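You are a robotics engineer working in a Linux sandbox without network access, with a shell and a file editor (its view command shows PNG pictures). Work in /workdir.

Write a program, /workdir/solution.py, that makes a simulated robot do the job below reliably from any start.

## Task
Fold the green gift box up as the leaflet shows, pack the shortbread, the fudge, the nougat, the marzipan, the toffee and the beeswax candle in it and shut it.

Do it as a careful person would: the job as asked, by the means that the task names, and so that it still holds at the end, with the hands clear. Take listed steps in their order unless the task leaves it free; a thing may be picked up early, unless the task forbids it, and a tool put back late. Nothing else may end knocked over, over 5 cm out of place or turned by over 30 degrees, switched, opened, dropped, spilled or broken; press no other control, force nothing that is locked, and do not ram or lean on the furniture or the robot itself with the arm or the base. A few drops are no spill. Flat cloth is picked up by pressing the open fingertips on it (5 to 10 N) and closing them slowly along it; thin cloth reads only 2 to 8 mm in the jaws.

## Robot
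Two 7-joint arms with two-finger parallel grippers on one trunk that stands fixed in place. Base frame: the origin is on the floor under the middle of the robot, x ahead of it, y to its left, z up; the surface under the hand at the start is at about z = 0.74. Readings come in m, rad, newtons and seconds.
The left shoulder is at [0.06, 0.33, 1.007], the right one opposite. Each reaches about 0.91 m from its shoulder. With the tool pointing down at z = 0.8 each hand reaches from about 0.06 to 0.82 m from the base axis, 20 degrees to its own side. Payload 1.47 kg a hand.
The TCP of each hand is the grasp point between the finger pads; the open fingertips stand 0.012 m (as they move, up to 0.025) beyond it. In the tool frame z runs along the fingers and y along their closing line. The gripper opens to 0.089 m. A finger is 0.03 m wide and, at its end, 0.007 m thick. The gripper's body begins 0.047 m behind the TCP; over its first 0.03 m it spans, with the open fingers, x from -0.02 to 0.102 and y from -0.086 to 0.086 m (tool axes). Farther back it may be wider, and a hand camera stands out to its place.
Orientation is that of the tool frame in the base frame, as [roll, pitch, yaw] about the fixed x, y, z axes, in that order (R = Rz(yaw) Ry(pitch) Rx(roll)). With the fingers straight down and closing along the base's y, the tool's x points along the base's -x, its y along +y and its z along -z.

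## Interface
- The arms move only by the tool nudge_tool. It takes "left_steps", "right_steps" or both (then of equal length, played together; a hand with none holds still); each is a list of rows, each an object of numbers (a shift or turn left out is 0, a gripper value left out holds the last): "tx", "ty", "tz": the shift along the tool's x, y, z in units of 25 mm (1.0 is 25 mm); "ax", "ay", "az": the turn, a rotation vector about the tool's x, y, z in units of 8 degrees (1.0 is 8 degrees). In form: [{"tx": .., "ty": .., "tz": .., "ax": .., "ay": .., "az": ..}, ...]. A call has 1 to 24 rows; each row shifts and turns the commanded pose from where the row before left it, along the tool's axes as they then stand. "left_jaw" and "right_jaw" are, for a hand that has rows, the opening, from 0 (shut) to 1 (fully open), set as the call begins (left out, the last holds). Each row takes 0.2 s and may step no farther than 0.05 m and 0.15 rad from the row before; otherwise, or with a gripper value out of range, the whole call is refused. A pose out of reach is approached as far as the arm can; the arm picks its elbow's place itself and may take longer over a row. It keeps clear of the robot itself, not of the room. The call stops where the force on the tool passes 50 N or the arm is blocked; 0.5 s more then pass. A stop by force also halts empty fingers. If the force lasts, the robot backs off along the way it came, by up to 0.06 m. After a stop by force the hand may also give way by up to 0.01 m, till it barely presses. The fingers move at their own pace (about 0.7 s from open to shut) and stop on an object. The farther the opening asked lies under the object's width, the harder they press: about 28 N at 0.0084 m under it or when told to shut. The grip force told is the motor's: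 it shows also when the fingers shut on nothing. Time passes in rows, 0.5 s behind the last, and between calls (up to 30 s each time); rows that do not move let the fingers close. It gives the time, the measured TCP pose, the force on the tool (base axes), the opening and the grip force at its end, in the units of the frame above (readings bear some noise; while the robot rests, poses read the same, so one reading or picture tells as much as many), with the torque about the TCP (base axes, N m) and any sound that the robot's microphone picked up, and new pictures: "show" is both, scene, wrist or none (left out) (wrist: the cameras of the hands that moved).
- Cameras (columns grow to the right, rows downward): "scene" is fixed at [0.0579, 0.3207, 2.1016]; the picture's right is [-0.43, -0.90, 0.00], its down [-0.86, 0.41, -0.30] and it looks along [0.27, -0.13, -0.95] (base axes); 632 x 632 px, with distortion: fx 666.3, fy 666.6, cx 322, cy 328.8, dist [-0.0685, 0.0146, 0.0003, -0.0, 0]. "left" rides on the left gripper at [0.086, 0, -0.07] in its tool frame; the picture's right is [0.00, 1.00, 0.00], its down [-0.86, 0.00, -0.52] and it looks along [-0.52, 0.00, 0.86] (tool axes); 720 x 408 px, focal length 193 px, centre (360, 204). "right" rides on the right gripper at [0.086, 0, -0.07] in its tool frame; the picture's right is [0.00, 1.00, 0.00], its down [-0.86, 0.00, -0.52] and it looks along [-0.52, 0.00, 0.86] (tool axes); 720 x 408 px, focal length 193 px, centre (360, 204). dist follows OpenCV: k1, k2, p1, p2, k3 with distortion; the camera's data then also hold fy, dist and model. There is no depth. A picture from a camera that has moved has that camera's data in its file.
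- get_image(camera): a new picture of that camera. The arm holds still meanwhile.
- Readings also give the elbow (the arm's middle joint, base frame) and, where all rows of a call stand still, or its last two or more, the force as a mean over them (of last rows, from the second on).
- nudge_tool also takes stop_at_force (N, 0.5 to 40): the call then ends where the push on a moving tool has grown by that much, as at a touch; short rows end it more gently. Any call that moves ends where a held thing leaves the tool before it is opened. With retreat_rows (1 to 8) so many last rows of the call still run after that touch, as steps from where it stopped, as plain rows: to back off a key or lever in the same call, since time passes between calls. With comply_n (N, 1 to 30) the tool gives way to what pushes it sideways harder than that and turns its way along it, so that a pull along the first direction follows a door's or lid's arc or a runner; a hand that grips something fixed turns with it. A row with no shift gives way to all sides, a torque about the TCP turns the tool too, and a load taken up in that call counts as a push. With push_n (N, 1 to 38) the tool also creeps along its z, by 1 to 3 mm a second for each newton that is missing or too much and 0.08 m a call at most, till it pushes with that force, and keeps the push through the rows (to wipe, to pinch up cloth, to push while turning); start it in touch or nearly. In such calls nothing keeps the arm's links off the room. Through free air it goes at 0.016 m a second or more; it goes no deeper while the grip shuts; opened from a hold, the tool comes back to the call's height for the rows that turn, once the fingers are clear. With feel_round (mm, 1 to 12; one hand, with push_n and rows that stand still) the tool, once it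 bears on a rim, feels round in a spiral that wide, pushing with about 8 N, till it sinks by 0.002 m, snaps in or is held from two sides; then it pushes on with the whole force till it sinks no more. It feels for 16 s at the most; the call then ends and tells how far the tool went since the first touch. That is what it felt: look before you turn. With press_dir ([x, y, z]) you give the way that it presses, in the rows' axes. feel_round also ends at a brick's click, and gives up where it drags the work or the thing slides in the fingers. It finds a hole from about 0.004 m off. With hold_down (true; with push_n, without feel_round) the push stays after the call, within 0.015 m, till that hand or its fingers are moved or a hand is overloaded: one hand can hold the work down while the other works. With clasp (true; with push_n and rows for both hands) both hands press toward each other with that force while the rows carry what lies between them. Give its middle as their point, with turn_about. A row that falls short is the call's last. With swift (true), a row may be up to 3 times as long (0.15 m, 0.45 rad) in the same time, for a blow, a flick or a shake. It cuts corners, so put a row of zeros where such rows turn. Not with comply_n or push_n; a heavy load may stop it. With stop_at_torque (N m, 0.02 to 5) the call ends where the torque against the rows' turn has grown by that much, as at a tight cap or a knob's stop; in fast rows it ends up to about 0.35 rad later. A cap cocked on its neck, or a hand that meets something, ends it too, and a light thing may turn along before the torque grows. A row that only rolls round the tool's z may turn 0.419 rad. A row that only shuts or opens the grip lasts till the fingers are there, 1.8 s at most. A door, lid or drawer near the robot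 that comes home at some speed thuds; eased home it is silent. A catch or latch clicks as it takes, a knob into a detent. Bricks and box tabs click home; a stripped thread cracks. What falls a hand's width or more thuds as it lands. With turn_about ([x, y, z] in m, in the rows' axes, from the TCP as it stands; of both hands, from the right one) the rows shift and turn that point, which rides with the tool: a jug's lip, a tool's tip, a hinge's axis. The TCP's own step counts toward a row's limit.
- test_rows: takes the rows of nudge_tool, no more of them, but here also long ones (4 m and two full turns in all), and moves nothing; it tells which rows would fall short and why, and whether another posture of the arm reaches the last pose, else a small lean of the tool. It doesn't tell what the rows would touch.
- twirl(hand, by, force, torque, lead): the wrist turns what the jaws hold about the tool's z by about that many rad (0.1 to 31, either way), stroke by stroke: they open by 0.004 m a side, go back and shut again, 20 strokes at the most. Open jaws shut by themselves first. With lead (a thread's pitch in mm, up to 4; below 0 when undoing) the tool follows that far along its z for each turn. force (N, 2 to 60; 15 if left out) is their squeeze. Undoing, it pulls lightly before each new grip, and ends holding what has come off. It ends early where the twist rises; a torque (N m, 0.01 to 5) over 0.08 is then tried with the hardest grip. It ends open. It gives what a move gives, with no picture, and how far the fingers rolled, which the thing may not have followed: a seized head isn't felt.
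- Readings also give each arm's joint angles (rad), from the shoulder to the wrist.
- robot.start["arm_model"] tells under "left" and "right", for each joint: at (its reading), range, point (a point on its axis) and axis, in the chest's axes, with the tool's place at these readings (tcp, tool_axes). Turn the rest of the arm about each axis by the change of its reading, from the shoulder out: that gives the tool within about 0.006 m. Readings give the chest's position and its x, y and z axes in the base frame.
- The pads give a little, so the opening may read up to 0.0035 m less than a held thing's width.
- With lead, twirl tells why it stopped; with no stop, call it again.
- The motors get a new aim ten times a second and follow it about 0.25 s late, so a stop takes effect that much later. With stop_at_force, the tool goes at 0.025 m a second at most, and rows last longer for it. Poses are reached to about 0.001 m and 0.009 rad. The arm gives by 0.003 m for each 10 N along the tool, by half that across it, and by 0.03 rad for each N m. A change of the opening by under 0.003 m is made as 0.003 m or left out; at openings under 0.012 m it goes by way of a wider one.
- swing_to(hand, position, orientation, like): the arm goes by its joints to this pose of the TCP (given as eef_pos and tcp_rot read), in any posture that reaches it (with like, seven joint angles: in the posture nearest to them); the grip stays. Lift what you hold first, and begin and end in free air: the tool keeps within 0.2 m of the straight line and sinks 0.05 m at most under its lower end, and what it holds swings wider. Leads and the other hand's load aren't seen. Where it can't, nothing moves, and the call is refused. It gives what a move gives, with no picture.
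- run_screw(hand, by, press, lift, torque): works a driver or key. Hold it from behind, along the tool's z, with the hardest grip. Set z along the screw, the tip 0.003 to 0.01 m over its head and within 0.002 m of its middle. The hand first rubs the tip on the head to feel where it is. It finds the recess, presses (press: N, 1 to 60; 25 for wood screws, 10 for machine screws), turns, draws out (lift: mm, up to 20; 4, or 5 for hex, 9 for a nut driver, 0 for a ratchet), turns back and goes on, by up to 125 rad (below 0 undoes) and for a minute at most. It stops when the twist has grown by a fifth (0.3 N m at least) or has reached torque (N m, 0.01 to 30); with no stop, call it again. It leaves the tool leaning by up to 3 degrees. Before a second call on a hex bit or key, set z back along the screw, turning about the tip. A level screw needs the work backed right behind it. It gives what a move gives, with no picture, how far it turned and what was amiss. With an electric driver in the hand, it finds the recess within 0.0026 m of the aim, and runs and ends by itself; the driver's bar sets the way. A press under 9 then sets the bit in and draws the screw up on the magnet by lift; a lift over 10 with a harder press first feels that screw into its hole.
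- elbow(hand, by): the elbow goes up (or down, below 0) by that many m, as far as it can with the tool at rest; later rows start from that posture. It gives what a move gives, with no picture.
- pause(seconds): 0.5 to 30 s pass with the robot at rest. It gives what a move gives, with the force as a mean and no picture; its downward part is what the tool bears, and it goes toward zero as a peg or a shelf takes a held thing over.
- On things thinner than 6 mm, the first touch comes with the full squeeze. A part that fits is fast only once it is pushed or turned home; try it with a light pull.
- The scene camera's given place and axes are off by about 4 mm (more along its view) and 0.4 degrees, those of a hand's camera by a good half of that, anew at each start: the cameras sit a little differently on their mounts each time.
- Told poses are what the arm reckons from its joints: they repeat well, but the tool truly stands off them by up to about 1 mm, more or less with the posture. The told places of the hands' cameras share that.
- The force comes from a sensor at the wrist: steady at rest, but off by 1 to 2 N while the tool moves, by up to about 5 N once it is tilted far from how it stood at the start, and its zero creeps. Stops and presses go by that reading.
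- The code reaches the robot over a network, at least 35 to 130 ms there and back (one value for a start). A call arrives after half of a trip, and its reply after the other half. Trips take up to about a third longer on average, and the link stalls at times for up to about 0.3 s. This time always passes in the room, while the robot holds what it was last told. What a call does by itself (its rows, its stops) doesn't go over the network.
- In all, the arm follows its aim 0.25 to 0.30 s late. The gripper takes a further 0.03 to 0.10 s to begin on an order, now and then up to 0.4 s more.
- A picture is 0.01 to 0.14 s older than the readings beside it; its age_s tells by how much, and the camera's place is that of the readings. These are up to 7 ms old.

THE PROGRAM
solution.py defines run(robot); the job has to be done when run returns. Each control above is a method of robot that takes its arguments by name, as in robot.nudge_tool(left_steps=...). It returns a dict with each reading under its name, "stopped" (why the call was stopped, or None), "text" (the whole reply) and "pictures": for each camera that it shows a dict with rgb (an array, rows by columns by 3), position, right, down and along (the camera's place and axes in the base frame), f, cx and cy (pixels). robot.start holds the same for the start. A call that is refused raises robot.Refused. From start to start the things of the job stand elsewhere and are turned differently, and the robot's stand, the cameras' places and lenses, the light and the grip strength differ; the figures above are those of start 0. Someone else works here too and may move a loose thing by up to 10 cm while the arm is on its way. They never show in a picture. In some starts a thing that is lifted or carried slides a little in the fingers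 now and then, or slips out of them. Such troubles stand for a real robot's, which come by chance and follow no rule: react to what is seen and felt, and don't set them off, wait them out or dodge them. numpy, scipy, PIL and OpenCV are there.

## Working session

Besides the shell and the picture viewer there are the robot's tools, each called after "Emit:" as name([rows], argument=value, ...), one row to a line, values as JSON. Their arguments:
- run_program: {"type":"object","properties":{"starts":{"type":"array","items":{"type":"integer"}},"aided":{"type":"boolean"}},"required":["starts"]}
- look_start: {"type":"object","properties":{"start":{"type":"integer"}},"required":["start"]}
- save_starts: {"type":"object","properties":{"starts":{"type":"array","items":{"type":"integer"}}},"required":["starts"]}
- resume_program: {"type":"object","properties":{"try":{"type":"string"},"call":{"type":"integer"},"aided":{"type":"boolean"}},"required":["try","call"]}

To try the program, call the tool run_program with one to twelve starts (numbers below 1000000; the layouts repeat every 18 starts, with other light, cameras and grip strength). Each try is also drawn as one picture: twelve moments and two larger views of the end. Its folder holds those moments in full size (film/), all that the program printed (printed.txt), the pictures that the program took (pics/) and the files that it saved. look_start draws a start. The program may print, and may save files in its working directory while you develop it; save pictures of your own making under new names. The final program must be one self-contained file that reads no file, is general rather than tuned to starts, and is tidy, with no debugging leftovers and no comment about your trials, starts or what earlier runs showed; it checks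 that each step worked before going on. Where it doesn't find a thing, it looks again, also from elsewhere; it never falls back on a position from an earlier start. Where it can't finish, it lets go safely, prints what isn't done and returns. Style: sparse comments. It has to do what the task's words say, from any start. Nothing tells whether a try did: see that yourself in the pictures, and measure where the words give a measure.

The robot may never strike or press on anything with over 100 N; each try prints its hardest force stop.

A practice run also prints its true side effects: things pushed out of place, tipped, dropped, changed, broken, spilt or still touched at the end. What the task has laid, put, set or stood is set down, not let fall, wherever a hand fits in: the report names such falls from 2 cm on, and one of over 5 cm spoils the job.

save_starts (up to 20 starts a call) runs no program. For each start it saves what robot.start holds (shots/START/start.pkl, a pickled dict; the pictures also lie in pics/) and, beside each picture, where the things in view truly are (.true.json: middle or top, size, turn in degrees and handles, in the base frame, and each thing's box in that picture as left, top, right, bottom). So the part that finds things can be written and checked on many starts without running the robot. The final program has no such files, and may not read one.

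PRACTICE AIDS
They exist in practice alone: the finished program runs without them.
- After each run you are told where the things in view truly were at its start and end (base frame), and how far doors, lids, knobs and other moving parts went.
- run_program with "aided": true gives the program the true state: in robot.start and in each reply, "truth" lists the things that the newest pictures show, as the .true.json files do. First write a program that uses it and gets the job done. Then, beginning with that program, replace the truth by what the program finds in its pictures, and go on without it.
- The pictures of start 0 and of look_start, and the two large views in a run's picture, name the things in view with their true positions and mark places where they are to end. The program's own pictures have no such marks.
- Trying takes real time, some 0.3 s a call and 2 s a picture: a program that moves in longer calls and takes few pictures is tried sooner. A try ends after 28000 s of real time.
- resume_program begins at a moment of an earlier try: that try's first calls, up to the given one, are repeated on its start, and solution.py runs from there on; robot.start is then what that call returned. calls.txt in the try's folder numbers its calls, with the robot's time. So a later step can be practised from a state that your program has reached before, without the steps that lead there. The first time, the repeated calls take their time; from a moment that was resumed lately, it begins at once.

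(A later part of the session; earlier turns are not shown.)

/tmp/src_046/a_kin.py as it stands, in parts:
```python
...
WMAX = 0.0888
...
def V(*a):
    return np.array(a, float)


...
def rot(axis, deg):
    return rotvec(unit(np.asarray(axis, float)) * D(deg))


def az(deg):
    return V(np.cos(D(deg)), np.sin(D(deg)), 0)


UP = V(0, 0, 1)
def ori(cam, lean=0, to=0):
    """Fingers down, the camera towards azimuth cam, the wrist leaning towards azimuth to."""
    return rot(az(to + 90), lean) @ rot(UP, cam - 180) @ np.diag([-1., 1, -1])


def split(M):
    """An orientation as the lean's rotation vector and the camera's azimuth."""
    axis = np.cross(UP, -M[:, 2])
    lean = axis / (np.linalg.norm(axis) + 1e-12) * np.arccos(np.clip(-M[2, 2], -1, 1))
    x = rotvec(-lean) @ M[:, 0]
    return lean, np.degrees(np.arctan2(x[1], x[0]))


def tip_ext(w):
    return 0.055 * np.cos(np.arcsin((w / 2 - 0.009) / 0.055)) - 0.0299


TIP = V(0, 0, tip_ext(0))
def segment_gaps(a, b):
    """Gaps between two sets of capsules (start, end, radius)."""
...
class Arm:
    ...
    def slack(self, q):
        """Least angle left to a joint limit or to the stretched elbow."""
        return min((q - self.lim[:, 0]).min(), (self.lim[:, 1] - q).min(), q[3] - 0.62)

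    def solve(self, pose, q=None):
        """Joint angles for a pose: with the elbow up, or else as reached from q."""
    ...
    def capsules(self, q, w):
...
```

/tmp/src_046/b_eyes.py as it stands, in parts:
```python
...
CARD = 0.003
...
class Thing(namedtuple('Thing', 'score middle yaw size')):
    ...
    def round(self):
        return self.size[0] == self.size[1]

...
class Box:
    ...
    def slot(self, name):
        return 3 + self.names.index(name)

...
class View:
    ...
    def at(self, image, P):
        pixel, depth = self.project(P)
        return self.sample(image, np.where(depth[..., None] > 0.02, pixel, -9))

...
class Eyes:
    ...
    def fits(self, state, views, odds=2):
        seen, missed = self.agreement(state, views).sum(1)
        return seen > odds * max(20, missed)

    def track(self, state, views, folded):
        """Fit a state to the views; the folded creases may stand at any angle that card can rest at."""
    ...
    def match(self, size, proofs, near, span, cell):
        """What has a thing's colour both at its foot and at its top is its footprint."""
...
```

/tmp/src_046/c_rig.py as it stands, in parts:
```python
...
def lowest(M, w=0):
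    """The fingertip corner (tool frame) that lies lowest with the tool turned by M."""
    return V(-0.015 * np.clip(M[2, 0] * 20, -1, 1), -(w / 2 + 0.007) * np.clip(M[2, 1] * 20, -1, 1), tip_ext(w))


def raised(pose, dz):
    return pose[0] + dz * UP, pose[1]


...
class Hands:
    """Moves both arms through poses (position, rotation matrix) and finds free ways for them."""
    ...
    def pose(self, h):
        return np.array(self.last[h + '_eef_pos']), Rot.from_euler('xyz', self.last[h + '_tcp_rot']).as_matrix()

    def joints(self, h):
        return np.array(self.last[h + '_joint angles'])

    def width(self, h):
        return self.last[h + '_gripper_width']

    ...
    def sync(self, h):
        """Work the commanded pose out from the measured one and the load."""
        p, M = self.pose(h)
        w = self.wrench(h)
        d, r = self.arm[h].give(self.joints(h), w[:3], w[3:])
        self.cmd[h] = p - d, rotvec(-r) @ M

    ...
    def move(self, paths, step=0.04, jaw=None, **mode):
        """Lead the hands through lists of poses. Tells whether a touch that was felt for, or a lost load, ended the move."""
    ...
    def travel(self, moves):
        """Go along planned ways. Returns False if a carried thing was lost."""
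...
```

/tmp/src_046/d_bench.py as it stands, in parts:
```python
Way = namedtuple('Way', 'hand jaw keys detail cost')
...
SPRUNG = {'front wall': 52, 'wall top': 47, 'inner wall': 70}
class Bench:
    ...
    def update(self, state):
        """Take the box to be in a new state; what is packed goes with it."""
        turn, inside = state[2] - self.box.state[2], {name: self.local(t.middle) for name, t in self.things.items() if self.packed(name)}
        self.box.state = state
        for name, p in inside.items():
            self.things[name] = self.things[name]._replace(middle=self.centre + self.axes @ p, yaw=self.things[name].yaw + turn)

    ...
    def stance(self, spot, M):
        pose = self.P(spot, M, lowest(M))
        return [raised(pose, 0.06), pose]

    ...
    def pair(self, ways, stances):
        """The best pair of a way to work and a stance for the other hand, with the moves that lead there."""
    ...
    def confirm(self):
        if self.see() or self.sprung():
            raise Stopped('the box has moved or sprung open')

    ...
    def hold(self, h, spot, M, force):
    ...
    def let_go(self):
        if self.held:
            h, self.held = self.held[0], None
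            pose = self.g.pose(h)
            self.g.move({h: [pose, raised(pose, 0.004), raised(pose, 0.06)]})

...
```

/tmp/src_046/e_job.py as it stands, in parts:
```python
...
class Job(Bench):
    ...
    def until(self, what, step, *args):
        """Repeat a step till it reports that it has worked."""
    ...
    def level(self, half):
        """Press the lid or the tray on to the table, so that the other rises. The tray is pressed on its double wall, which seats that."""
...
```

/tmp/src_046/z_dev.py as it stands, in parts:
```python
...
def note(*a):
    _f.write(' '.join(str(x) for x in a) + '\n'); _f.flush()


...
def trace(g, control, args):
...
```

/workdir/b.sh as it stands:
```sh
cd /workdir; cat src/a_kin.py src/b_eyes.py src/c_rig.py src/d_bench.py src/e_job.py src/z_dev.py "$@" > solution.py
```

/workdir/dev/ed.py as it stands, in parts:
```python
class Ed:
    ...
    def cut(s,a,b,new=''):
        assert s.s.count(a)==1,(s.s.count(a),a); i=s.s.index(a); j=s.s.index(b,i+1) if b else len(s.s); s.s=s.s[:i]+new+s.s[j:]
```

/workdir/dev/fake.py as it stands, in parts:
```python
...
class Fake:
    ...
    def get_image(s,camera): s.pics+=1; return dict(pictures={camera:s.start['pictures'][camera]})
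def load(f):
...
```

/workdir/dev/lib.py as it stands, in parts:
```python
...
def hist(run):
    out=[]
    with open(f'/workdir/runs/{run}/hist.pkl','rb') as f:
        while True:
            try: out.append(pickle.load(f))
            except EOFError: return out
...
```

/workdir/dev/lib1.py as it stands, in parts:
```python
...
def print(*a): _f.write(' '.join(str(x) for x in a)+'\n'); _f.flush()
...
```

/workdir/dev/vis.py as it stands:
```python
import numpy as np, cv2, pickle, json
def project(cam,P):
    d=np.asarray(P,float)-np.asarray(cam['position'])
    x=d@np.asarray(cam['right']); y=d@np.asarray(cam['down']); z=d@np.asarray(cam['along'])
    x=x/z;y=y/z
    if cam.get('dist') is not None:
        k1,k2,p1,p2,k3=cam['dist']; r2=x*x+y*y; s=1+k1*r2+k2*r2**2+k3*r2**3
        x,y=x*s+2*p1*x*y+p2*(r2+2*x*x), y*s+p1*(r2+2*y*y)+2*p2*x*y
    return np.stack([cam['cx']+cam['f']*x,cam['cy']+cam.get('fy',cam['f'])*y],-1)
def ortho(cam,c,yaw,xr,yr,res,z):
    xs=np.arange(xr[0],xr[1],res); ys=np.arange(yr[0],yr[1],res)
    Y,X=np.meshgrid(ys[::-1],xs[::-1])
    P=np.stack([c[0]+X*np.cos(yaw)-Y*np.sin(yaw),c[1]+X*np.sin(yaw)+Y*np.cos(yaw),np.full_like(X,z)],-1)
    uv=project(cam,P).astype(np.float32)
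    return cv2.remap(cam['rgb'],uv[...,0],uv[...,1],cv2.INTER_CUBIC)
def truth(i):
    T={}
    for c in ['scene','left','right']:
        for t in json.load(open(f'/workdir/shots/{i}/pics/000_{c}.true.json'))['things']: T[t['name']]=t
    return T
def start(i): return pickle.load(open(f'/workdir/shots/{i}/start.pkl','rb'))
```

```bash
cd /workdir; cat dev/mkres.py; cat dev/lib.py; sed -n 408,422p runs/046_start61/calls.txt | cut -c1-200; for d in runs/039_* runs/04[016]_*; do awk -v d=$d '/^STEP packing/{s=$0} /^STEP shut/{s=""} s && /left the tool|RETRY/{print d, substr(s,1,30), substr($0,1,70)}' $d/log.txt; done | grep -v start61 | grep -v start64
```

```text
"""mkres.py RUN:CALL ... -> /tmp/res.py"""
import sys,pickle,base64,zlib; sys.path.insert(0,'/workdir/dev')
from lib import *
S={}
for a in sys.argv[1:]:
    run,n=a.split(':'); n=int(n); H=hist(run)
    see=[r for r in H if r[0]=='see' and r[1]<=n][-1]; job=[r for r in H if r[0]=='job' and r[1]<=n][-1]
    assert job[1]==n,job[1]
    st=pickle.load(open(f"/workdir/shots/{run.split('start')[1]}/start.pkl",'rb'))
    clock=[float(l.split()[1]) for l in open(f'/workdir/runs/{run}/calls.txt') if l.split()[0]==str(n)][0]
    S[clock]=({k:st[k] for k in ('arm_model','chest axes','chest position')},see[7],see[8],job,n)
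open('/tmp/res.py','w').write(f'''

def resumed(robot):
    import base64, zlib
    S = pickle.loads(zlib.decompress(base64.b64decode({base64.b64encode(zlib.compress(pickle.dumps(S)))!r})))
    extra, mount, gain, rec, n = S[min(S, key=lambda c: abs(c - robot.start['clock']))]
    robot.start.update(extra)
    j = Job.__new__(Job)
    j.robot, j.g, j.eyes = robot, Hands(robot), Eyes.__new__(Eyes)
    j.eyes.box, j.eyes.mount, j.eyes.gain = Box(), mount, gain
    j.box, g = j.eyes.box, j.g
    _, _, things, j.held, (g.fence, g.slopes), g.cmd, g.jaw, g.zero, j.box.state = rec
    j.things = {{k: Thing(*t) for k, t in things.items()}}
    j.last_seen, j.doing, j.creases = j.box.state.copy(), '', ['near side']
    j.moored = {{k: j.box.state[:3].copy() for k in MOORINGS}}
    CALLS[0] = n; j.locked = j.box['front wall'] > 80
    learn(robot.start)
    note('resumed', n, robot.start['clock'])
    return j
''')
import sys,os,glob; sys.path.insert(0,'/workdir/dev')
import numpy as np
np.set_printoptions(precision=3,suppress=True,linewidth=220)
for _f in sorted(glob.glob('/workdir/src/[ab]*.py')): exec(compile(open(_f).read(),_f,'exec'))
from vis import start, truth
def overlay(box,state,view,S=2):
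    im=cv2.resize(np.uint8(view.picture['rgb']),None,fx=S,fy=S,interpolation=cv2.INTER_CUBIC)
    panel,_,px,n,d=box.edges(state,view); off,plain=view.find_edges(px,n,8)
    for p,o,pl,dd in zip(px,off,plain,d):
        c=(0,255,255) if abs(o)<1.3+0.0012*view.f/dd else (255,0,0) if pl else (255,255,0)
        cv2.circle(im,tuple(np.round(((p+.5)*S-.5)*8).astype(int)),int(5*S+2),c,-1,cv2.LINE_AA,3)
    return im

import pickle
from PIL import Image
def hist(run):
    out=[]
    with open(f'/workdir/runs/{run}/hist.pkl','rb') as f:
        while True:
            try: out.append(pickle.load(f))
            except EOFError: return out
def picmap(run):
    calls=[int(l.split()[0]) for l in open(f'/workdir/runs/{run}/calls.txt') if 'get_image' in l]
    pics=[p for p in sorted(glob.glob(f'/workdir/runs/{run}/pics/*.png'),key=lambda p:int(os.path.basename(p).split('_')[0])) if not os.path.basename(p).startswith('000')]
    return dict(zip(calls,pics))
def load_views(run,rec,pm=None):
    pm=pm or picmap(run)
    return [View(h,dict(c,rgb=np.array(Image.open(pm[n]).convert('RGB'))),rec[7][h],rec[8][h]) for h,n,c in rec[3]]
408 648.4 s nudge_tool
409 648.5 s get_image
410 651.6 s nudge_tool
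411 651.7 s get_image
412 654.1 s nudge_tool
413 654.2 s get_image
414 656.4 s nudge_tool
415 658.0 s nudge_tool
416 659.4 s nudge_tool
417 665.0 s nudge_tool
418 667.0 s nudge_tool
419 668.4 s nudge_tool
420 669.4 s nudge_tool
421 670.6 s swing_to
422 676.1 s nudge_tool
runs/039_start10 STEP packing the fudge ('fudge RETRY
runs/039_start10 STEP packing the toffee ('toff RETRY
runs/039_start11 STEP packing the toffee ('toff RETRY
runs/039_start11 STEP packing the toffee ('toff RETRY
runs/039_start11 STEP packing the toffee ('toff RETRY
runs/039_start11 STEP packing the toffee ('toff RETRY
runs/039_start11 STEP packing the toffee ('toff RETRY
runs/039_start14 STEP packing the shortbread (' RETRY
runs/039_start14 STEP packing the shortbread ('    stopped: stopped in row 4 (right hand): the held thing left the too
runs/039_start14 STEP packing the shortbread (' RETRY
runs/039_start14 STEP packing the shortbread ('    stopped: stopped in row 6 (right hand): the held thing left the too
runs/039_start14 STEP packing the shortbread (' RETRY
runs/039_start14 STEP packing the shortbread (' RETRY
runs/039_start14 STEP packing the shortbread (' RETRY
runs/039_start15 STEP packing the marzipan ('ma RETRY
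runs/039_start15 STEP packing the marzipan ('ma RETRY
runs/039_start15 STEP packing the marzipan ('ma RETRY
runs/039_start17 STEP packing the fudge ('fudge RETRY
runs/039_start17 STEP packing the fudge ('fudge RETRY
runs/039_start17 STEP packing the marzipan ('ma RETRY
runs/039_start6 STEP packing the shortbread (' RETRY
runs/039_start6 STEP packing the shortbread (' RETRY
runs/039_start9 STEP packing the marzipan ('ma RETRY
runs/039_start9 STEP packing the marzipan ('ma RETRY
runs/039_start9 STEP packing the marzipan ('ma RETRY
runs/039_start9 STEP packing the marzipan ('ma RETRY
runs/039_start9 STEP packing the marzipan ('ma RETRY
runs/040_start0 STEP packing the shortbread (' RETRY
runs/040_start11 STEP packing the toffee ('toff    stopped: stopped in row 4 (right hand): the held thing left the too
runs/040_start11 STEP packing the toffee ('toff RETRY
runs/040_start11 STEP packing the toffee ('toff RETRY
runs/040_start11 STEP packing the toffee ('toff RETRY
runs/040_start11 STEP packing the toffee ('toff RETRY
runs/040_start25 STEP packing the fudge ('fudge RETRY
runs/040_start25 STEP packing the toffee ('toff RETRY
runs/040_start25 STEP packing the toffee ('toff RETRY
runs/040_start30 STEP packing the nougat ('noug    stopped: stopped in row 4 (right hand): the held thing left the too
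runs/040_start30 STEP packing the nougat ('noug RETRY
runs/040_start4 STEP packing the shortbread (' RETRY
runs/040_start4 STEP packing the fudge ('fudge RETRY
runs/040_start5 STEP packing the shortbread (' RETRY
runs/040_start9 STEP packing the marzipan ('ma RETRY
runs/041_start28 STEP packing the fudge ('fudge RETRY None
runs/041_start28 STEP packing the beeswax candl RETRY out of reach
runs/041_start35 STEP packing the marzipan ('ma RETRY None
runs/041_start4 STEP packing the fudge ('fudge RETRY None
runs/041_start47 STEP packing the beeswax candl RETRY None
runs/046_start63 STEP packing the nougat ('noug RETRY out of reach
```

```bash
cd /workdir; python - <<'E'
import sys; sys.path.insert(0,'dev')
from lib import *
for r in hist('046_start61'):
    if r[0]=='call' and 414<=r[1]<=418:
        o=r[4]; M=Rot.from_euler('xyz',o['right_tcp_rot']).as_matrix(); print(r[1],split(M),o['right_joint angles'])
E
cat > /tmp/x.py <<'E'

def run(robot):
    robot.start.update(pickle.loads(EXTRA))
    g = Hands(robot); g.jaw[R] = 0.038; g.carrying = R
    def show():
        o = robot.get_image(camera=R); p, M = g.pose(R)
        for t in o['truth']:
            if t['name'] == 'toffee':
                print(g.last['clock'], ((np.array(t['centre']) - p) @ M * 1000).round(1), t['tilt'], t['foot_top_z'], g.width(R), g.last['right_finger_force'])
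    show()
    p, M = g.cmd[R]
    n = 33
    path = [(p + (V(0.385, 0.002, p[2]) - p) * k / n, rot(UP, -262 * k / n) @ M) for k in range(1, n + 1)]
    for i in range(0, n, 6):
        if g.move({R: path[i:i + 6]}, step=0.045): print('lost')
        show()
E
python - <<'E' >> /tmp/x.py
import pickle
st=pickle.load(open('/workdir/shots/7/start.pkl','rb'))
print('EXTRA =',repr(pickle.dumps({k:st[k] for k in ('arm_model','chest axes','chest position')})))
E
sh b.sh /tmp/x.py
```

```text
414 (array([-0.003, -0.211,  0.   ]), np.float64(-179.9305451549057)) [0.478, 0.386, -0.047, 2.229, -0.222, 0.344, -2.505]
415 (array([-0.003, -0.211,  0.   ]), np.float64(-179.9305451549057)) [0.48, 0.386, -0.047, 2.231, -0.222, 0.344, -2.503]
416 (array([-0.003, -0.209,  0.   ]), np.float64(-179.81574546554327)) [0.452, 0.234, -0.007, 2.217, -0.187, 0.511, -2.545]
417 (array([ 0.011,  0.204, -0.   ]), np.float64(-2.530354452214417)) [0.904, 0.321, -0.29, 2.012, 0.258, 0.997, 0.504]
418 (array([ 0.184,  0.1  , -0.   ]), np.float64(-61.86982500960856)) [1.089, 0.169, -0.38, 2.265, 0.414, 0.716, 1.48]
```

Emit:
resume_program(try="046_start61", call=416, aided=true)

```text
start 61: the program ran to its end; ended at 671 s after 13 calls; force stops 0; side effects: toffee was let fall 4 cm into its place; picture: runs/047_start61/film.png
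truly, at the start (base frame, m): green gift box middle [0.354, 0.166, 0.741], turned -2.0 degrees; shortbread middle [0.314, -0.097, 0.75], turned -147.0 degrees; green gift box inside top [0.354, 0.167, 0.743], turned -2.0 degrees; fudge middle [0.464, -0.114, 0.75], turned -67.0 degrees; nougat middle [0.28, -0.19, 0.75], turned -99.0 degrees; marzipan middle [0.386, -0.088, 0.749], turned 73.0 degrees; toffee middle [0.544, -0.119, 0.749], turned 79.0 degrees; beeswax candle middle [0.385, -0.18, 0.75], turned -57.0 degrees; orange flat plug middle [0.457, -0.288, 0.745], turned -86.0 degrees; brushroll leaflet middle [0.682, -0.111, 0.873], turned 94.0 degrees; orange round plug middle [0.46, -0.334, 0.746], turned -86.0 degrees; red flat plug middle [0.463, -0.387, 0.745], turned -86.0 degrees; red round plug middle [0.466, -0.433, 0.746], turned -86.0 degrees; green gift box right side middle [0.474, 0.162, 0.741], turned to 0.0 degrees (shut 90.0, open 0.0); orange charging lead middle [0.359, -0.317, 0.742]; green gift box right back ear middle [0.477, 0.262, 0.741], turned to 0.0 degrees (shut 90.0, open 0.0)
truly, at the end (base frame, m): green gift box middle [0.422, 0.055, 0.741], turned 8.0 degrees; shortbread middle [0.365, 0.076, 0.753], turned 97.0 degrees; green gift box inside top [0.422, 0.056, 0.743], turned 8.0 degrees; fudge middle [0.418, 0.087, 0.753], turned -82.0 degrees; nougat middle [0.469, 0.091, 0.753], turned -82.0 degrees; marzipan middle [0.428, 0.025, 0.752], turned 99.0 degrees; toffee middle [0.353, 0.032, 0.764], turned -115.0 degrees; beeswax candle middle [0.385, -0.18, 0.75], turned -57.0 degrees; green gift box wall top middle [0.432, -0.018, 0.79], turned to 88.5 degrees (shut 90.0, open 0.0); green gift box left front ear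 middle [0.365, -0.028, 0.766], turned to 89.6 degrees (shut 90.0, open 0.0); green gift box inner wall middle [0.432, -0.014, 0.766], turned to 90.6 degrees (shut 90.0, open 0.0); green gift box front wall middle [0.433, -0.021, 0.766], turned to 89.4 degrees (shut 90.0, open 0.0); green gift box left side middle [0.326, 0.041, 0.766], turned to 89.2 degrees (shut 90.0, open 0.0); green gift box right front ear middle [0.499, -0.008, 0.766], turned to 89.6 degrees (shut 90.0, open 0.0); green gift box left back ear middle [0.342, 0.118, 0.766], turned to 87.0 degrees (shut 90.0, open 0.0); green gift box right side middle [0.518, 0.069, 0.766], turned to 89.2 degrees (shut 90.0, open 0.0)
truly, parts that move: green gift box right side turns from 90 (shut) to 0 (open) degrees: 0 at the start, 0 to 158.3 on the way, 89.2 at the end; green gift box right back ear turns from 90 (shut) to 0 (open) degrees: 0 at the start, -69.9 to 172 on the way, 88.6 at the end; green gift box back wall turns from 90 (shut) to 0 (open) degrees: -0 at the start, -0.1 to 89.8 on the way, 38.4 at the end; green gift box right front ear turns from 90 (shut) to 0 (open) degrees: -0 at the start, -70 to 156.5 on the way, 89.6 at the end; green gift box front wall turns from 90 (shut) to 0 (open) degrees: -0 at the start, -0 to 90.6 on the way, 89.4 at the end; green gift box right lid wing turns from 90 (shut) to 0 (open) degrees: 0 at the start, 0 to 168.7 on the way, 95 at the end; green gift box lid turns from 90 (shut) to 0 (open) degrees: 0 at the start, 0 to 0.2 on the way, 0.1 at the end; green gift box left lid wing turns from 90 (shut) to 0 (open) degrees: 0 at the start, 0 to 168 on the way, 94.9 at the end
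659.4 [-6.5 -1.  25.2] 0 [0.804, 0.824] 0.0421 18.3
661.3 [-6.7  0.3 25.5] 0 [0.805, 0.824] 0.0421 18.8
663.2 [-7.4  0.1 24.7] 0 [0.804, 0.823] 0.0421 18.6
665.1 [-6.1  0.4 30.5] 3 [0.798, 0.82] 0.0396 15.8
667.1 [-6.2 -0.1 30.9] 3 [0.798, 0.82] 0.0396 15.8
lost
669.0 [-42.8  19.5  84.6] 134 [0.741, 0.787] 0.0382 0.0
670.4 [-18.6  27.4  78.3] 134 [0.739, 0.788] 0.0382 0.1
```

```bash
cd /workdir; cat > /tmp/sl.py <<'E'
import re,glob,sys,numpy as np
for d in sorted(sum([glob.glob(f'runs/{r}_start*') for r in sys.argv[1:]],[])):
    out=[];g=None
    for l in open(d+'/log.txt'):
        m=re.match(r'#\d+ (grip|set) .*t=(\S+) (.) p=\[(.*?)\] F=\[(.*?)\]',l)
        if m:
            p=np.array(m[4].split(),float);F=np.array(m[5].split(),float)
            if m[1]=='grip': g=p[2],float(m[2])
            else: out.append(f"{p[2]-3-g[0]:5.1f}/{float(m[2])-g[1]:2.0f}s")
        if 'left the tool' in l and g and len(out)<6: out.append('LOST')
    print(d[5:],*out)
E
python /tmp/sl.py 040 041 046
```

```text
040_start0   0.2/ 9s   0.2/ 8s   0.4/ 8s   0.1/14s  -0.3/11s   0.0/15s
040_start11   0.3/13s   1.4/13s   0.2/12s   0.4/ 8s LOST   0.3/11s  -3.3/ 7s  -0.2/14s
040_start14   0.4/10s  -0.1/15s   0.9/ 8s   0.6/15s   0.0/ 8s   0.1/15s
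040_start19   0.2/ 9s   0.0/ 8s  -0.2/10s   0.0/ 7s   0.1/ 7s   0.4/14s
040_start21
040_start25   0.1/ 9s  -0.1/ 8s   0.3/12s   0.1/ 7s   0.0/14s  -3.1/ 7s   0.4/16s
040_start26   0.1/12s  -0.1/12s   0.0/ 8s   0.1/14s   0.0/11s  -0.2/ 8s
040_start30  -0.1/ 8s   0.4/13s LOST   0.2/10s   0.2/ 8s   0.0/10s  -0.2/14s
040_start31  -0.0/13s   0.4/14s   1.1/ 9s   0.4/ 8s   0.3/10s   0.0/15s
040_start4   0.0/ 8s   0.9/11s   0.3/17s
040_start5  -0.1/ 8s  -2.7/ 7s  -0.1/14s   0.4/10s   0.5/ 9s   0.1/ 8s  -0.1/14s
040_start9   0.1/14s  -0.5/ 8s   2.3/16s   0.6/14s  -3.1/ 7s  -0.2/16s   0.3/14s
041_start20
041_start21   0.1/ 8s   3.0/12s   0.1/11s  -0.1/ 8s   0.5/13s  -0.1/ 8s
041_start24   0.5/10s   0.2/11s   1.0/10s  10.7/ 8s   1.4/14s  -0.2/ 9s
041_start26   0.0/12s  -0.1/12s   0.0/ 8s   0.1/ 9s   7.5/11s  -0.3/ 8s
041_start28  -0.2/ 8s   0.0/ 9s   0.1/ 9s   0.1/ 7s   0.1/13s  -0.1/ 8s
041_start33   0.1/10s   0.5/10s   0.7/ 9s  -0.1/ 9s   0.6/14s   0.0/14s
041_start34  -0.2/ 8s   0.6/14s   0.2/ 8s   0.5/14s   0.5/14s  -0.1/ 8s
041_start35   0.2/ 9s   1.8/11s   0.3/ 8s   0.2/ 9s   1.6/10s   0.7/14s
041_start36   0.1/15s   0.1/ 8s  -0.1/ 8s   0.1/13s   0.1/ 8s   0.1/14s
041_start4   0.1/10s   0.3/14s   0.2/ 8s   0.6/ 8s   0.5/ 8s  -0.2/14s
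041_start41   0.0/ 8s  -0.1/15s   0.2/10s  -0.1/10s  -0.1/ 7s   0.1/15s
041_start47  -0.1/13s   0.1/14s  -0.3/ 8s  -0.1/14s  -0.3/13s   0.8/13s
046_start55   0.0/ 9s   0.2/13s   0.0/ 8s   0.4/ 7s   0.2/ 8s  -0.4/ 8s
046_start56   0.1/14s   0.5/13s   0.1/12s   0.2/14s   0.1/12s   0.2/10s
046_start58  -0.2/ 9s  -0.2/10s   0.1/10s  -0.1/12s   0.5/ 9s   0.1/ 9s
046_start59   3.7/10s   0.3/ 9s  -0.2/10s   0.1/10s   0.2/ 7s  -0.3/14s
046_start61   0.1/ 9s  -0.2/ 8s   0.9/11s   0.0/ 8s LOST
046_start63   0.2/14s   0.3/13s   0.1/15s  -0.1/14s  -0.1/15s   0.2/14s
046_start64   0.1/ 8s  -0.2/13s  -0.2/15s  -0.1/ 8s   0.0/14s
046_start65   0.4/ 9s  -0.3/ 8s   0.4/ 8s   0.9/14s  -0.3/ 8s   0.2/13s
046_start66  -0.0/ 8s  -0.2/13s   2.7/10s   9.7/10s   0.1/ 8s  -0.4/ 8s
046_start67  -0.2/13s   0.3/14s   0.0/ 8s  -0.2/24s   0.2/ 8s  -0.1/14s
046_start68   0.0/13s   0.2/10s  -0.2/ 9s  -0.1/14s  -0.1/ 9s   0.2/ 9s
046_start69   0.6/14s   0.3/10s   0.0/10s   0.0/ 9s   0.9/14s  -0.1/14s
```

```bash
cd /workdir; cat dev/ed.py; cat dev/fake.py; awk '/STEP folding the near side/{f=1} /STEP folding the far side/{f=0} f' runs/046_start56/log.txt | cut -c1-200;  awk '/STEP raising/{f=1} /STEP locking/{f=0} f' runs/046_start63/log.txt | cut -c1-200; awk '/STEP folding the tuck/{f=1} /STEP setting/{f=0} f' runs/046_start56/log.txt | cut -c1-160; awk '/STEP packing the nougat/{f=1} /STEP packing the marz/{f=0} f' runs/046_start63/log.txt | cut -c1-200 | grep -v spot2
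```

```text
class Ed:
    def __init__(s,f): s.p='/workdir/src/'+f+'.py'; s.s=open(s.p).read()
    def __enter__(s): return s
    def __exit__(s,t,*a):
        if t is None: open(s.p,'w').write(s.s)
    def r(s,a,b,n=1):
        assert s.s.count(a)>=1 and (n!=1 or s.s.count(a)==1),(s.s.count(a),a); s.s=s.s.replace(a,b)
    def cut(s,a,b,new=''):
        assert s.s.count(a)==1,(s.s.count(a),a); i=s.s.index(a); j=s.s.index(b,i+1) if b else len(s.s); s.s=s.s[:i]+new+s.s[j:]
import sys,os,re; sys.path.insert(0,'/workdir/dev')
import numpy as np, kin3 as K, vis
from scipy.spatial.transform import Rotation as Rot
class Fake:
    dry=True
    class Refused(Exception): pass
    def __init__(s,i):
        st=vis.start(i); s.arm={h:K.Arm(st,h) for h in('left','right')}
        s.q={h:np.array(st[h+'_joint angles']) for h in s.arm}; s.w={h:0.0888 for h in s.arm}
        s.cmd={h:(np.array(st[h+'_eef_pos']),Rot.from_euler('xyz',st[h+'_tcp_rot']).as_matrix()) for h in s.arm}
        s.T=vis.truth(i); s.start=st; s.t=0; s.push={}; s.gap=1; s.bad=[]; s.n=0; s.pics=0; s.trail=[]
    def reply(s):
        o=dict(clock=round(s.t,1),stopped=None,text='clock click',pictures={}); s.n+=1; s.trail.append(np.r_[s.q['right'],s.cmd['right'][0]])
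        for h in s.arm:
            p,M=s.cmd[h]; w=s.w[h]
            o.update({h+'_eef_pos':p,h+'_tcp_rot':Rot.from_matrix(M).as_euler('xyz'),h+'_joint angles':s.q[h],h+'_gripper_width':w,h+'_ft_force':np.zeros(3)+s.push.get(h,0),h+'_torque':np.zeros(3),h+'_finger_force':20})
        return o
    def nudge_tool(s,**a):
        H=[h for h in s.arm if h+'_steps' in a]; n=len(a[H[0]+'_steps']); assert 1<=n<=24
        for h in H:
            if h+'_jaw' in a: s.w[h]=a[h+'_jaw']*0.0888
        s.push={H[0]:-s.cmd[H[0]][1]@np.array(a['press_dir'])*a['push_n']} if 'press_dir' in a else {}
        for k in range(n):
            for h in H:
                r=a[h+'_steps'][k]; p,M=s.cmd[h]; t=np.array([r[x] for x in('tx','ty','tz')])*0.025; v=np.radians([8*r[x] for x in('ax','ay','az')])
                assert np.linalg.norm(t)<=0.0501 and (np.linalg.norm(v)<=0.1501 or np.linalg.norm(v[:2])<1e-6 and abs(v[2])<0.419)
                s.cmd[h]=(p+M@t,M@K.rotvec(v)); q=s.arm[h].ik(s.cmd[h],s.q[h])
                if q is None or s.arm[h].slack(q)<-0.02: s.bad.append(s.step()+':'+h[0]+'reach')
                if q is not None: s.q[h]=q
            g=K.segment_gaps(*[s.arm[h].capsules(s.q[h],s.w[h]) for h in s.arm]).min(); s.gap=min(s.gap,g)
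            if g<0.004: s.bad.append(s.step()+':gap')
        s.t+=0.2*n+0.7; return s.reply()
    def step(s):
        m=re.findall(r'STEP (.*?) \(',open('log.txt').read()); return ''.join(w[0] for w in m[-1].split())+str(len(m)) if m else 'survey'
    def swing_to(s,hand,position,orientation,like):
        s.cmd[hand]=(np.array(position),Rot.from_euler('xyz',orientation).as_matrix()); s.q[hand]=np.array(like); s.t+=5; return s.reply()
    def pause(s,seconds): s.t+=seconds; return s.reply()
    def get_image(s,camera): s.pics+=1; return dict(pictures={camera:s.start['pictures'][camera]})
def load(f):
    G={}; exec(compile(open('/workdir/solution.py').read(),'/workdir/solution.py','exec'),G)
    B=G['Bench']
    def hold(j,h,spot,M,force):
        j.g.move({h:[j.stance(spot,M)[1]]}); j.held=h,spot,M; f.t+=3
    def ft(j,names,views):
        for n in names: j.things[n]=G['Thing'](1,np.r_[f.T[n]['centre'][:2],.74],f.T[n]['yaw']*(f.T[n]['size'][0]>.05),G['THINGS'][n])
    def spot(j,n,v,e,gap): j.things[n]=e; return True
    G['View'].clear=lambda v,P:np.ones(P.shape[:2],bool)
    def see(j,*a): f.pics+=2
    G["Eyes"].track=lambda e,s,*a:s
    B.hold=hold; B.find_things=ft; B.see=see; G['Job'].spot=spot; G['Eyes'].fits=lambda *a:True
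    return G
def one(i):
    d=f'/tmp/dry/{i}'; os.makedirs(d,exist_ok=True); os.chdir(d)
    f=Fake(i); G=load(f); import time; t=time.process_time()
    G['print']=lambda *a:None; G['run'](f)
    log=open('log.txt').read(); out=''
    for l in log.split('\n'):
        if l.startswith('STEP'): out+='|'
        m=re.match(r'arrange (\w+) score (\S+) cost (\S+) \S+ moves (\d)',l)
        if m: out+=m[1][0].upper()+('' if float(m[2])>=.7 else m[2][1:])+('' if float(m[3])<.15 else '/'+m[3].lstrip('0'))
        if l.startswith('berth'): v=[float(x) for x in re.findall(r'-?\d+\.\d*',l)]; out+=f'({v[0]+v[3]:.2f},{v[1]+v[4]:.2f},{v[2]+v[5]:.0f})'.replace('0.','.')
        if l.startswith('FAILED'): out+=' '+l
    return f"{i} t={f.t:.0f} n={f.n}+{f.pics} cpu={time.process_time()-t:.0f} gap={f.gap:.3f} {out} {sorted(set(f.bad))}"
if __name__=='__main__':
    from multiprocessing import Pool
    with Pool(2) as p:
        for r in p.imap(one,[int(x) for x in sys.argv[1:]] or range(18)): print(r,flush=True)
STEP folding the near side ('near side',)
arrange right score 0.91 cost 0.02 0.19 moves 2 hold (0.045, 0.02, 0.003) 90.0 [-33.   0.   0.]
#20 see () t=52.5 agree=[200.  22.] d=[-0.8  1.2 -0. ] err [0.2 0.2 0.4] 
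#22 hold t=55.6 l p=[44.2 19.7  2.5] F=[-2.3 -1.3 31.3]  
#24 see () t=55.6 agree=[172.  21.] d=[ 0.1 -0.2 -0. ] err [0.3 0.  0.4] 
#26 in t=59.2 r p=[-143.9   -6.    -0.7] F=[-2.6 -1.2  0.4]  
#27 in t=60.9 r p=[-142.2   -6.    -1.1] F=[-12.3  -3.9   1.5]  
#28 a42 t=62.5 r p=[-127.8   -5.5   29.5] F=[-13.   -1.9   5.4]  
#29 a72 t=63.7 r p=[-105.5   -5.5   43.3] F=[-4.4  1.6  4.6]  
#32 over t=69.8 r p=[-80.   -5.   20.4] F=[-4.4 -1.5  1.6]  
   stopped: stopped in row 9 (left hand): the force on the tool passed its limit at 50 N (the readings are from after the stop); the commanded pose is now the mea
RETRY stopped in row 9 (left hand): the force 
#37 see ('near side', 'near front ear', 'near back ear') t=79.3 agree=[230.  13.] d=[10.6  4.3  0.6] err [-0.1  0.3 -0.1] ns=75 nfe=-5 nbe=-5(+5)
straighten left [ 0.26 -0.32 -0.4   2.69  0.64  0.82  1.16]
arrange right score 1.00 cost 0.02 0.19 moves 2 hold (0.045, 0.02, 0.003) 90.0 [-33.   0.   0.]
resync [-2.9 -0.1 -1.1] [-0.004  0.006  0.003]
#43 see () t=86.5 agree=[197.  17.] d=[-0.4 -1.1  0.1] err [-0.4 -0.7 -0. ] ns=75 nfe=-5 nbe=-5(+5)
#45 hold t=89.6 l p=[44.7 20.3  2.3] F=[-1.5  1.2 29.9]  
#47 see () t=89.6 agree=[163.  12.] d=[ 0.2 -0.1  0. ] err [-0.2 -0.8  0. ] ns=75 nfe=-5 nbe=-5(+5)
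#49 over t=94.0 r p=[-80.7  -4.4  25.3] F=[-1.6  0.9  2.3]  
   stopped: stopped in row 9 (left hand): the force on the tool passed its limit at 50 N (the readings are from after the stop); the commanded pose is now the mea
RETRY stopped in row 9 (left hand): the force 
#54 see ('near side', 'near front ear', 'near back ear') t=102.7 agree=[232.  10.] d=[3.2 2.5 0.1] err [-0.   0.7  0.1] ns=78 nfe=-5 nbe=-5(+5)
berth [ 0.377  0.224 10.15 ] [ 0.  0. -8.]
arrange right score 1.00 cost 0.00 0 moves 1 -90.0
#58 see () t=111.0 agree=[238.  42.] d=[ 0.9 -0.8 -0.1] err [ 0.9 -0.1  0. ] ns=78 nfe=-5 nbe=-5(+5)
#60 pinch t=114.0 r p=[-97.2   1.7  28.3] F=[-0.1  0.6  0.3]  
#65 see () t=118.1 agree=[265.  50.] d=[ 0.2 -0.3  0.2] err [ 0.1 -0.4  0.2] ns=78 nfe=-5 nbe=-5(+5)
arrange right score 1.00 cost 0.02 0.21 moves 2 hold (0.045, 0.02, 0.003) 30.0 [-33.   0.   0.]
#70 see () t=129.4 agree=[191.  20.] d=[-0.3  0.2  0.1] err [-0.2 -0.2  0.3] ns=78 nfe=-5 nbe=-5(+5)
#72 hold t=132.4 l p=[44.3 20.2 -0. ] F=[ 2.5 -0.7 23. ]  
#73 hold t=133.2 l p=[44.3 20.2 -0.1] F=[ 1.7 -1.8 29.9]  
#75 see () t=133.2 agree=[160.  16.] d=[ 0.2  0.7 -0.3] err [-0.   0.5  0. ] ns=78 nfe=-5 nbe=-5(+5)
#77 over t=137.7 r p=[-83.   -2.8  24.7] F=[-1.5  0.5  2.7]  
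#79 squash t=140.5 r p=[-63.3  -1.7  19.5] F=[-15.7  -6.9  14.8]  nbe=-56 nfe=-56 ns=155
#83 see ('near side', 'near front ear', 'near back ear') t=146.3 agree=[218.  11.] d=[ 0.7  0.  -0. ] err [0.6 0.5 0. ] ns=91 nfe=-38 nbe=-38
STEP raising the front wall ()
arrange right score 1.00 cost 0.00 0.00 moves 1 hold (0, 0.05, 0.003) 90.0 [-25.   0.   0.]
#137 see () t=201.3 agree=[147.  35.] d=[ 0.1  0.5 -0.1] err [ 1.   0.4 -0.2] wt=4 iw=67 ns=79 nfe=83? nbe=90 fs=77 ffe=83? fbe=90(-5)
#137 hold t=201.3 l p=[ 0.5 49.   2.7] F=[-1.1  1.9 31. ]  fbe=90 fs=77 fw=1 iw=67 nbe=90 ns=79 wt=4
#138 hold t=202.3 l p=[ 0.6 48.9  2.8] F=[ 1.1  1.  21.8]  
#140 pinch 0.0029 t=205.2 r p=[   0.7 -137.5   24.2] F=[-2.6 -3.7  0.2]  
#141 raised t=208.6 r p=[  0.2 -78.7  79. ] F=[-0.3 -2.9  2.8]  
#145 see ('front wall', 'inner wall') t=214.4 agree=[156.  42.] d=[-0.7 -0.4 -0.3] err [ 0.3  0.  -0.5] fw=46(-21) wt=4 iw=33(+32) ns=79(+3) nfe=80? nbe=90 fs=77 ffe=81? fbe=90
RETRY None
arrange right score 1.00 cost 0.00 0.00 moves 1 hold (0, 0.05, 0.003) 90.0 [-25.   0.   0.]
#148 see () t=219.3 agree=[129.  52.] d=[0.4 0.1 0.4] err [ 0.7  0.1 -0.1] fw=46(-20) wt=4 iw=33(+32) ns=79 nfe=80? nbe=90 fs=77 ffe=82? fbe=90(-3)
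#148 hold t=219.3 l p=[ 1.  49.3  2.8] F=[ 0.7  1.  21.5]  fbe=90 fs=77 fw=46 iw=33 nbe=90 ns=79 wt=4
#150 pinch 0.0033 t=223.1 r p=[  -0.9 -116.9   47. ] F=[ 1.2  4.2 -0.2]  
#151 raised t=225.3 r p=[ -0.4 -77.3  75.9] F=[-2.3 -3.4 -4.3]  
#155 see ('front wall', 'inner wall') t=230.8 agree=[160.  60.] d=[-0.  -0.8 -0.1] err [ 0.7 -0.7 -0.2] fw=47 wt=4 iw=30 ns=79 nfe=81? nbe=90 fs=77 ffe=82? fbe=90
STEP folding the tuck ('tuck',)
arrange left score 0.82 cost 0.02 0.22 moves 2 hold (0.03, 0.17, 0.003) -90.0 [27. 19. -0.]
RETRY the arms would meet
#320 see ('tuck',) t=501.1 agree=[271.  28.] d=[-0.   0.1 -0. ] err [ 0.6 -0.7  0.3] base=38 fw=85? wt=86 iw=98? bw=0? ns=89 nfe=90 nbe=86 nwg=95 fs=89? ffe=90?
straighten right [ 1.44  0.62 -0.31  1.41  0.1   1.1   2.66]
arrange left score 0.92 cost 0.02 0.22 moves 2 hold (0.03, 0.17, 0.003) -90.0 [27. 19. -0.]
#325 see () t=509.9 agree=[239.  33.] d=[ 0.9 -0.6  0.1] err [ 1.5 -1.2  0.5] base=38 fw=84? wt=87? iw=98? bw=0 ns=90? nfe=90? nbe=86 nwg=95 fs=89 ffe=90? fbe=8
#327 hold t=514.4 r p=[ 30.1 169.5   0.3] F=[ 1.5  2.8 25.4]  
#328 hold t=515.4 r p=[ 30.1 169.5   0.2] F=[ 2.1  2.6 30.5]  
#330 see () t=515.4 agree=[153.  30.] d=[-0.3  0.  -0.1] err [ 1.1 -1.2  0.4] base=38 fw=84? wt=87? iw=98? bw=0 ns=90? nfe=90? nbe=86 nwg=95 fs=89 ffe=90? fbe=8
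#332 in t=518.3 l p=[  1.5 308.5   0.8] F=[-0.9  2.5  4.5]  
#333 in t=520.2 l p=[  1.4 305.9   0.5] F=[-1.4 14.   0.6]  
#334 a42 t=521.8 l p=[  0.9 295.1  27. ] F=[-0.4 12.2  5.3]  
#335 a72 t=523.0 l p=[  1.1 278.9  38.1] F=[-2.4  9.1 13.8]  
#338 over t=528.8 l p=[  0.2 270.7  26.1] F=[-0.5  3.1  0. ]  
#342 see ('tuck',) t=532.3 agree=[125.  31.] d=[ 0.6 -1.2  0.2] err [ 1.7 -1.4  0.5] base=38 fw=84? wt=87? iw=98? bw=0 tuck=54 ns=91? nfe=90? nbe=86 nwg=95 fs=8
STEP packing the nougat ('nougat',)
straighten right [ 1.06  1.03 -0.36  0.83  0.16  1.46  2.31]
arrange right score 1.00 cost 0.04 0 moves 1 -140.0
   | right hand out of reach, approached as far as the arm can: row 3 (row 3: the arm is stretched; short by 0.022 m and 0.0 rad)
RETRY out of reach
#386 see ('back wall',) t=599.6 agree=[172.  12.] d=[ 0.7 -2.   0.2] err [ 1.  -6.2 -0.2] base=1 fw=89(+6) wt=87 iw=92(+6) bw=37 tuck=43? ns=89 nfe=90 nbe=88(-4) nwg=101? fs=90? ffe=90? fbe=89 fwg=100
arrange right score 1.00 cost 0.04 0 moves 1 -140.0
straighten right [ 0.77  0.01 -0.42  2.14  0.    0.99  2.7 ]
arrange right score 1.00 cost 0.04 0 moves 1 -140.0
straighten right [ 0.7   0.47 -0.36  1.56  0.17  1.15  2.66]
arrange right score 1.00 cost 0.37 0 moves 1 -139.0
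#394 spot1 nougat 0.86 local [   1.7 -232.9    0. ] 136.0 err [0.  0.8] 0 tilt 0 z [0.74, 0.76]
#396 spot1 nougat 0.87 local [   1.7 -232.9    0. ] 136.0 err [0.  0.8] 0 tilt 0 z [0.74, 0.76]
#398 grip 0.058 0.0568 8.3 t=617.3 r p=[   2.2 -232.8    6.5] F=[ 0.4 -0.   0.2]  
arrange right score 1.00 cost 0.00 0 moves 1 -180.0
#403 see () t=628.8 agree=[146.  24.] d=[-0.3  2.1  0.3] err [ 0.7 -4.1  0.1] base=0 fw=89 wt=87 iw=92(+6) bw=37 tuck=44? ns=91(+3)? nfe=90? nbe=88(-8) nwg=100? fs=89 ffe=90 fbe=89(-5) fwg=93(+4)
#405 set 0.0568 8.3 t=632.5 r p=[53.4 29.9  9.6] F=[-0.2 -0.2 -0.1]  
#408 spot1 nougat 0.89 local [54.1 30.8  3. ] 94.0 err [1.9 0.4] -1 tilt 0 z [0.743, 0.763]
```

```bash
cd /workdir; cat > /tmp/e1.py <<'E'
import sys; sys.path.insert(0,'/workdir/dev')
from ed import Ed
with Ed('a_kin') as e:
    e.r('''        return np.vstack([a, p + ta @ M.T]), np.vstack([b, p + tb @ M.T]), np.r_[r, tr]''',
'''        return np.vstack([a, p + ta @ M.T]), np.vstack([b, p + tb @ M.T]), np.r_[r, tr]

    def cramp(self, pose, q):
        """The gap between the hand and the arm's own shoulder."""
        if np.linalg.norm((pose[0] - self.pt[1])[:2]) > 0.3:
            return 1
        body = self.capsules(q, WMAX)
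        return segment_gaps([x[:2] for x in body], [x[11:] for x in body]).min()''')
with Ed('c_rig') as e:
    e.r('''        self.robot, self.last = robot, robot.start
''','''        self.robot, self.last, self.rise = robot, robot.start, {L: 0, R: 0}
''')
    e.r('''        return np.array(self.last[h + '_eef_pos']), Rot''','''        return self.last[h + '_eef_pos'] + self.rise[h] * UP, Rot''')
    e.r('''position=pose[0].tolist()''','''position=(pose[0] - self.rise[h] * UP).tolist()''')
    e.r('''min(min(arm.slack(q) / 0.12, (abs(q[5]) - 0.05) / 0.2) for q in Q)''','''min(min(arm.slack(q) / 0.12, (abs(q[5]) - 0.05) / 0.2, (arm.cramp(pose, q) - 0.004) / 0.02) for pose, q in zip(poses, Q))''')
with Ed('d_bench') as e:
    e.r('''        self.moored, self.locked = {}, False
''','''        self.moored, self.locked, self.chosen, self.spoilt = {}, False, None, []
''')
    e.r('''    def go(self, ways, stay=None):''','''    def weigh(self, ways):
        """Make the ways dearer that have been broken off more than once."""
        for way in ways:
            times = sum(old.hand == way.hand and np.trace(old.keys[0][1].T @ way.keys[0][1]) > 2.98 for old in self.spoilt)
            yield way._replace(cost=way.cost + 0.25 * max(0, times - 1))

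    def go(self, ways, stay=None):''')
    e.r('''way) for way in ways]
        for hope, way in''','''way) for way in self.weigh(ways)]
        for hope, way in''')
    e.r('''        return best[1] if g.travel(best[2]) else None''','''        self.chosen = best[1]
        return self.chosen if g.travel(best[2]) else None''')
    e.r('''        for way in ways:
            score, body =''','''        for way in self.weigh(ways):
            score, body =''')
    e.r('''        way, stance, anew, moves = self.pair(ways, stances)
''','''        way, stance, anew, moves = self.pair(ways, stances)
        self.chosen = way
''')
    e.r('''    def find_things(self''','''    def gauge(self, h, v):
        """Press on the flat card to learn by how much a hand's told height is off."""
        spot, turns = (0, v, CARD), [(ori(t + (90 if h == L else 270)), abs(t) / 600) for t in range(-90, 91, 30)]
        M = self.go([Way(h, 0, self.stance(spot, M), M, cost) for M, cost in turns]).detail
        self.confirm()
        self.hold(h, spot, M, 12)
        self.g.rise[h] += np.clip(CARD - 0.0002 - self.at(h)[2], -0.004, 0.004)
        note('rise', h, self.g.rise[h])  # DEV
        self.g.sync(h)
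        self.let_go()
        return True

    def find_things(self''')
    e.cut('''        """Look where the box is and how''','''        eyes, box = self.eyes, self.box''','''        """Look where the box is and how its creases stand; those named may be at any angle.
        Tells whether it has moved, or the hands had to move for a better view."""
''')
    e.cut('''            if self.locked:
                sprung''','''                self.update(state)''','''            doubt = False
            if self.locked and not self.sprung():
                sprung = state.copy()
                sprung[[box.slot(name) for name in SPRUNG]] = list(SPRUNG.values())
                state = max(state, eyes.track(sprung, views, ()), key=lambda s: eyes.score(s, views) + 16 * (s is state))
                doubt = turn == 0 and state[box.slot('front wall')] < 70
            self.seen(folded, views, state)  # DEV
            if eyes.fits(state, views) and not doubt:
                moved = turn != 0 or (np.abs(state - box.state)[:3] > (0.012, 0.012, 4)).any()
''')
with Ed('e_job') as e:
    e.r('''        mishap = None
        for attempt''','''        mishap, self.spoilt = None, []
        for attempt''')
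    e.r('''                mishap = why
''','''                mishap = why
                self.spoilt.append(self.chosen)
''')
    e.r('(0.0004, 0.0015, 0.002)','(0.0009, 0.002, 0.003)')
    e.r('''        if self.box['back wall'] > 20:
            self.level('back wall')
        g, box, corner, self.creases = self.g, self.box, V(-0.015, 0, TIP[2]), ('base', 'back wall')
        first = max(0, box['base'] + box['back wall'])
''','''        for su, name in ((-1, 'near back ear'), (1, 'far back ear')):
            if self.box[name] < 76:
                self.until('folding an ear again', self.ear, su, 1)
        if self.box['back wall'] > 20:
            self.level('back wall')
        g, box, corner, self.creases = self.g, self.box, V(-0.015, 0, TIP[2]), ('base', 'back wall')
        first = box['base'] + box['back wall']
        first *= first > 8
''')
    e.r('''                    return target.middle + shift * az(way) + (0.007 + 0.0002 * lean) * UP - M @ V(0, 0, tip_ext(size)), M
''','''                    p = target.middle + shift * az(way) - M @ V(0, 0, tip_ext(size))
                    return V(*p[:2], target.middle[2] + 0.0025 - M[2] @ lowest(M, size)), M
''')
    e.r('''                rated.append(way._replace(cost=way.cost + 1 - score))''','''                twist = np.ptp([g.arm[way.hand].solve(pose, g.joints(way.hand))[6] for pose in (way.keys[0], raised(way.detail[1], 0.062))])
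                rated.append(way._replace(cost=way.cost + 1 - score + 0.04 * twist))''')
    e.r('''        self.until('folding the near side\'''','''        for h, v in ((L, 0.2), (R, -0.02)):
            self.until('feeling for the card', self.gauge, h, v)
        self.until('folding the near side\'''')
with Ed('z_dev') as e:
    e.r('dict(s.g.zero), st)','dict(s.g.zero), st, dict(s.g.rise))')
E
python /tmp/e1.py; python - <<'E'
s=open('/workdir/dev/mkres.py').read()
s=s.replace("j.box.state = rec\n","j.box.state = rec[:9]\n    j.chosen, j.spoilt = None, []\n    if len(rec) > 9: g.rise = rec[9]\n")
s=s.replace("""{run.split('start')[1]}/start.pkl""","""{int(run.split('start')[1]) if os.path.exists('/workdir/shots/'+run.split('start')[1]) else int(run.split('start')[1]) % 18}/start.pkl""")
open('/workdir/dev/mkres.py','w').write(s)
E
python - <<'E'
import pickle,numpy as np
a=[pickle.load(open(f'/workdir/shots/{i}/start.pkl','rb')) for i in (2,20,17,35,11,47)]
for s in a: print(s['chest position'], np.round(s['arm_model']['right']['point'][1],4), s['arm_model']['right']['at'])
E
```

```text
[-0.0001, -0.0, 1.007] [ 0.06 -0.33  0.  ] [1.15663, -0.29391, -0.64909, 2.11464, -0.18466, 1.26885, -2.55726]
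[0.0001, -0.0001, 1.0071] [ 0.06 -0.33  0.  ] [1.1102, -0.60284, -0.64926, 2.23228, -0.35395, 1.42105, -2.53509]
[0.0001, 0.0001, 1.0071] [ 0.06 -0.33  0.  ] [1.12975, -0.52273, -0.64385, 2.15793, -0.30805, 1.42314, -2.54155]
[-0.0001, -0.0002, 1.0071] [ 0.06 -0.33  0.  ] [-1.01596, 0.45536, 1.4844, 1.89159, -0.48049, 1.24512, -2.51834]
[0.0001, -0.0, 1.007] [ 0.06 -0.33  0.  ] [1.76715, -0.73443, -1.33256, 2.00085, -0.72082, 1.40482, -2.48483]
[-0.0001, -0.0001, 1.0069] [ 0.06 -0.33  0.  ] [-0.87773, 0.52849, 1.27304, 1.67429, -0.51906, 1.33291, -2.65569]
```

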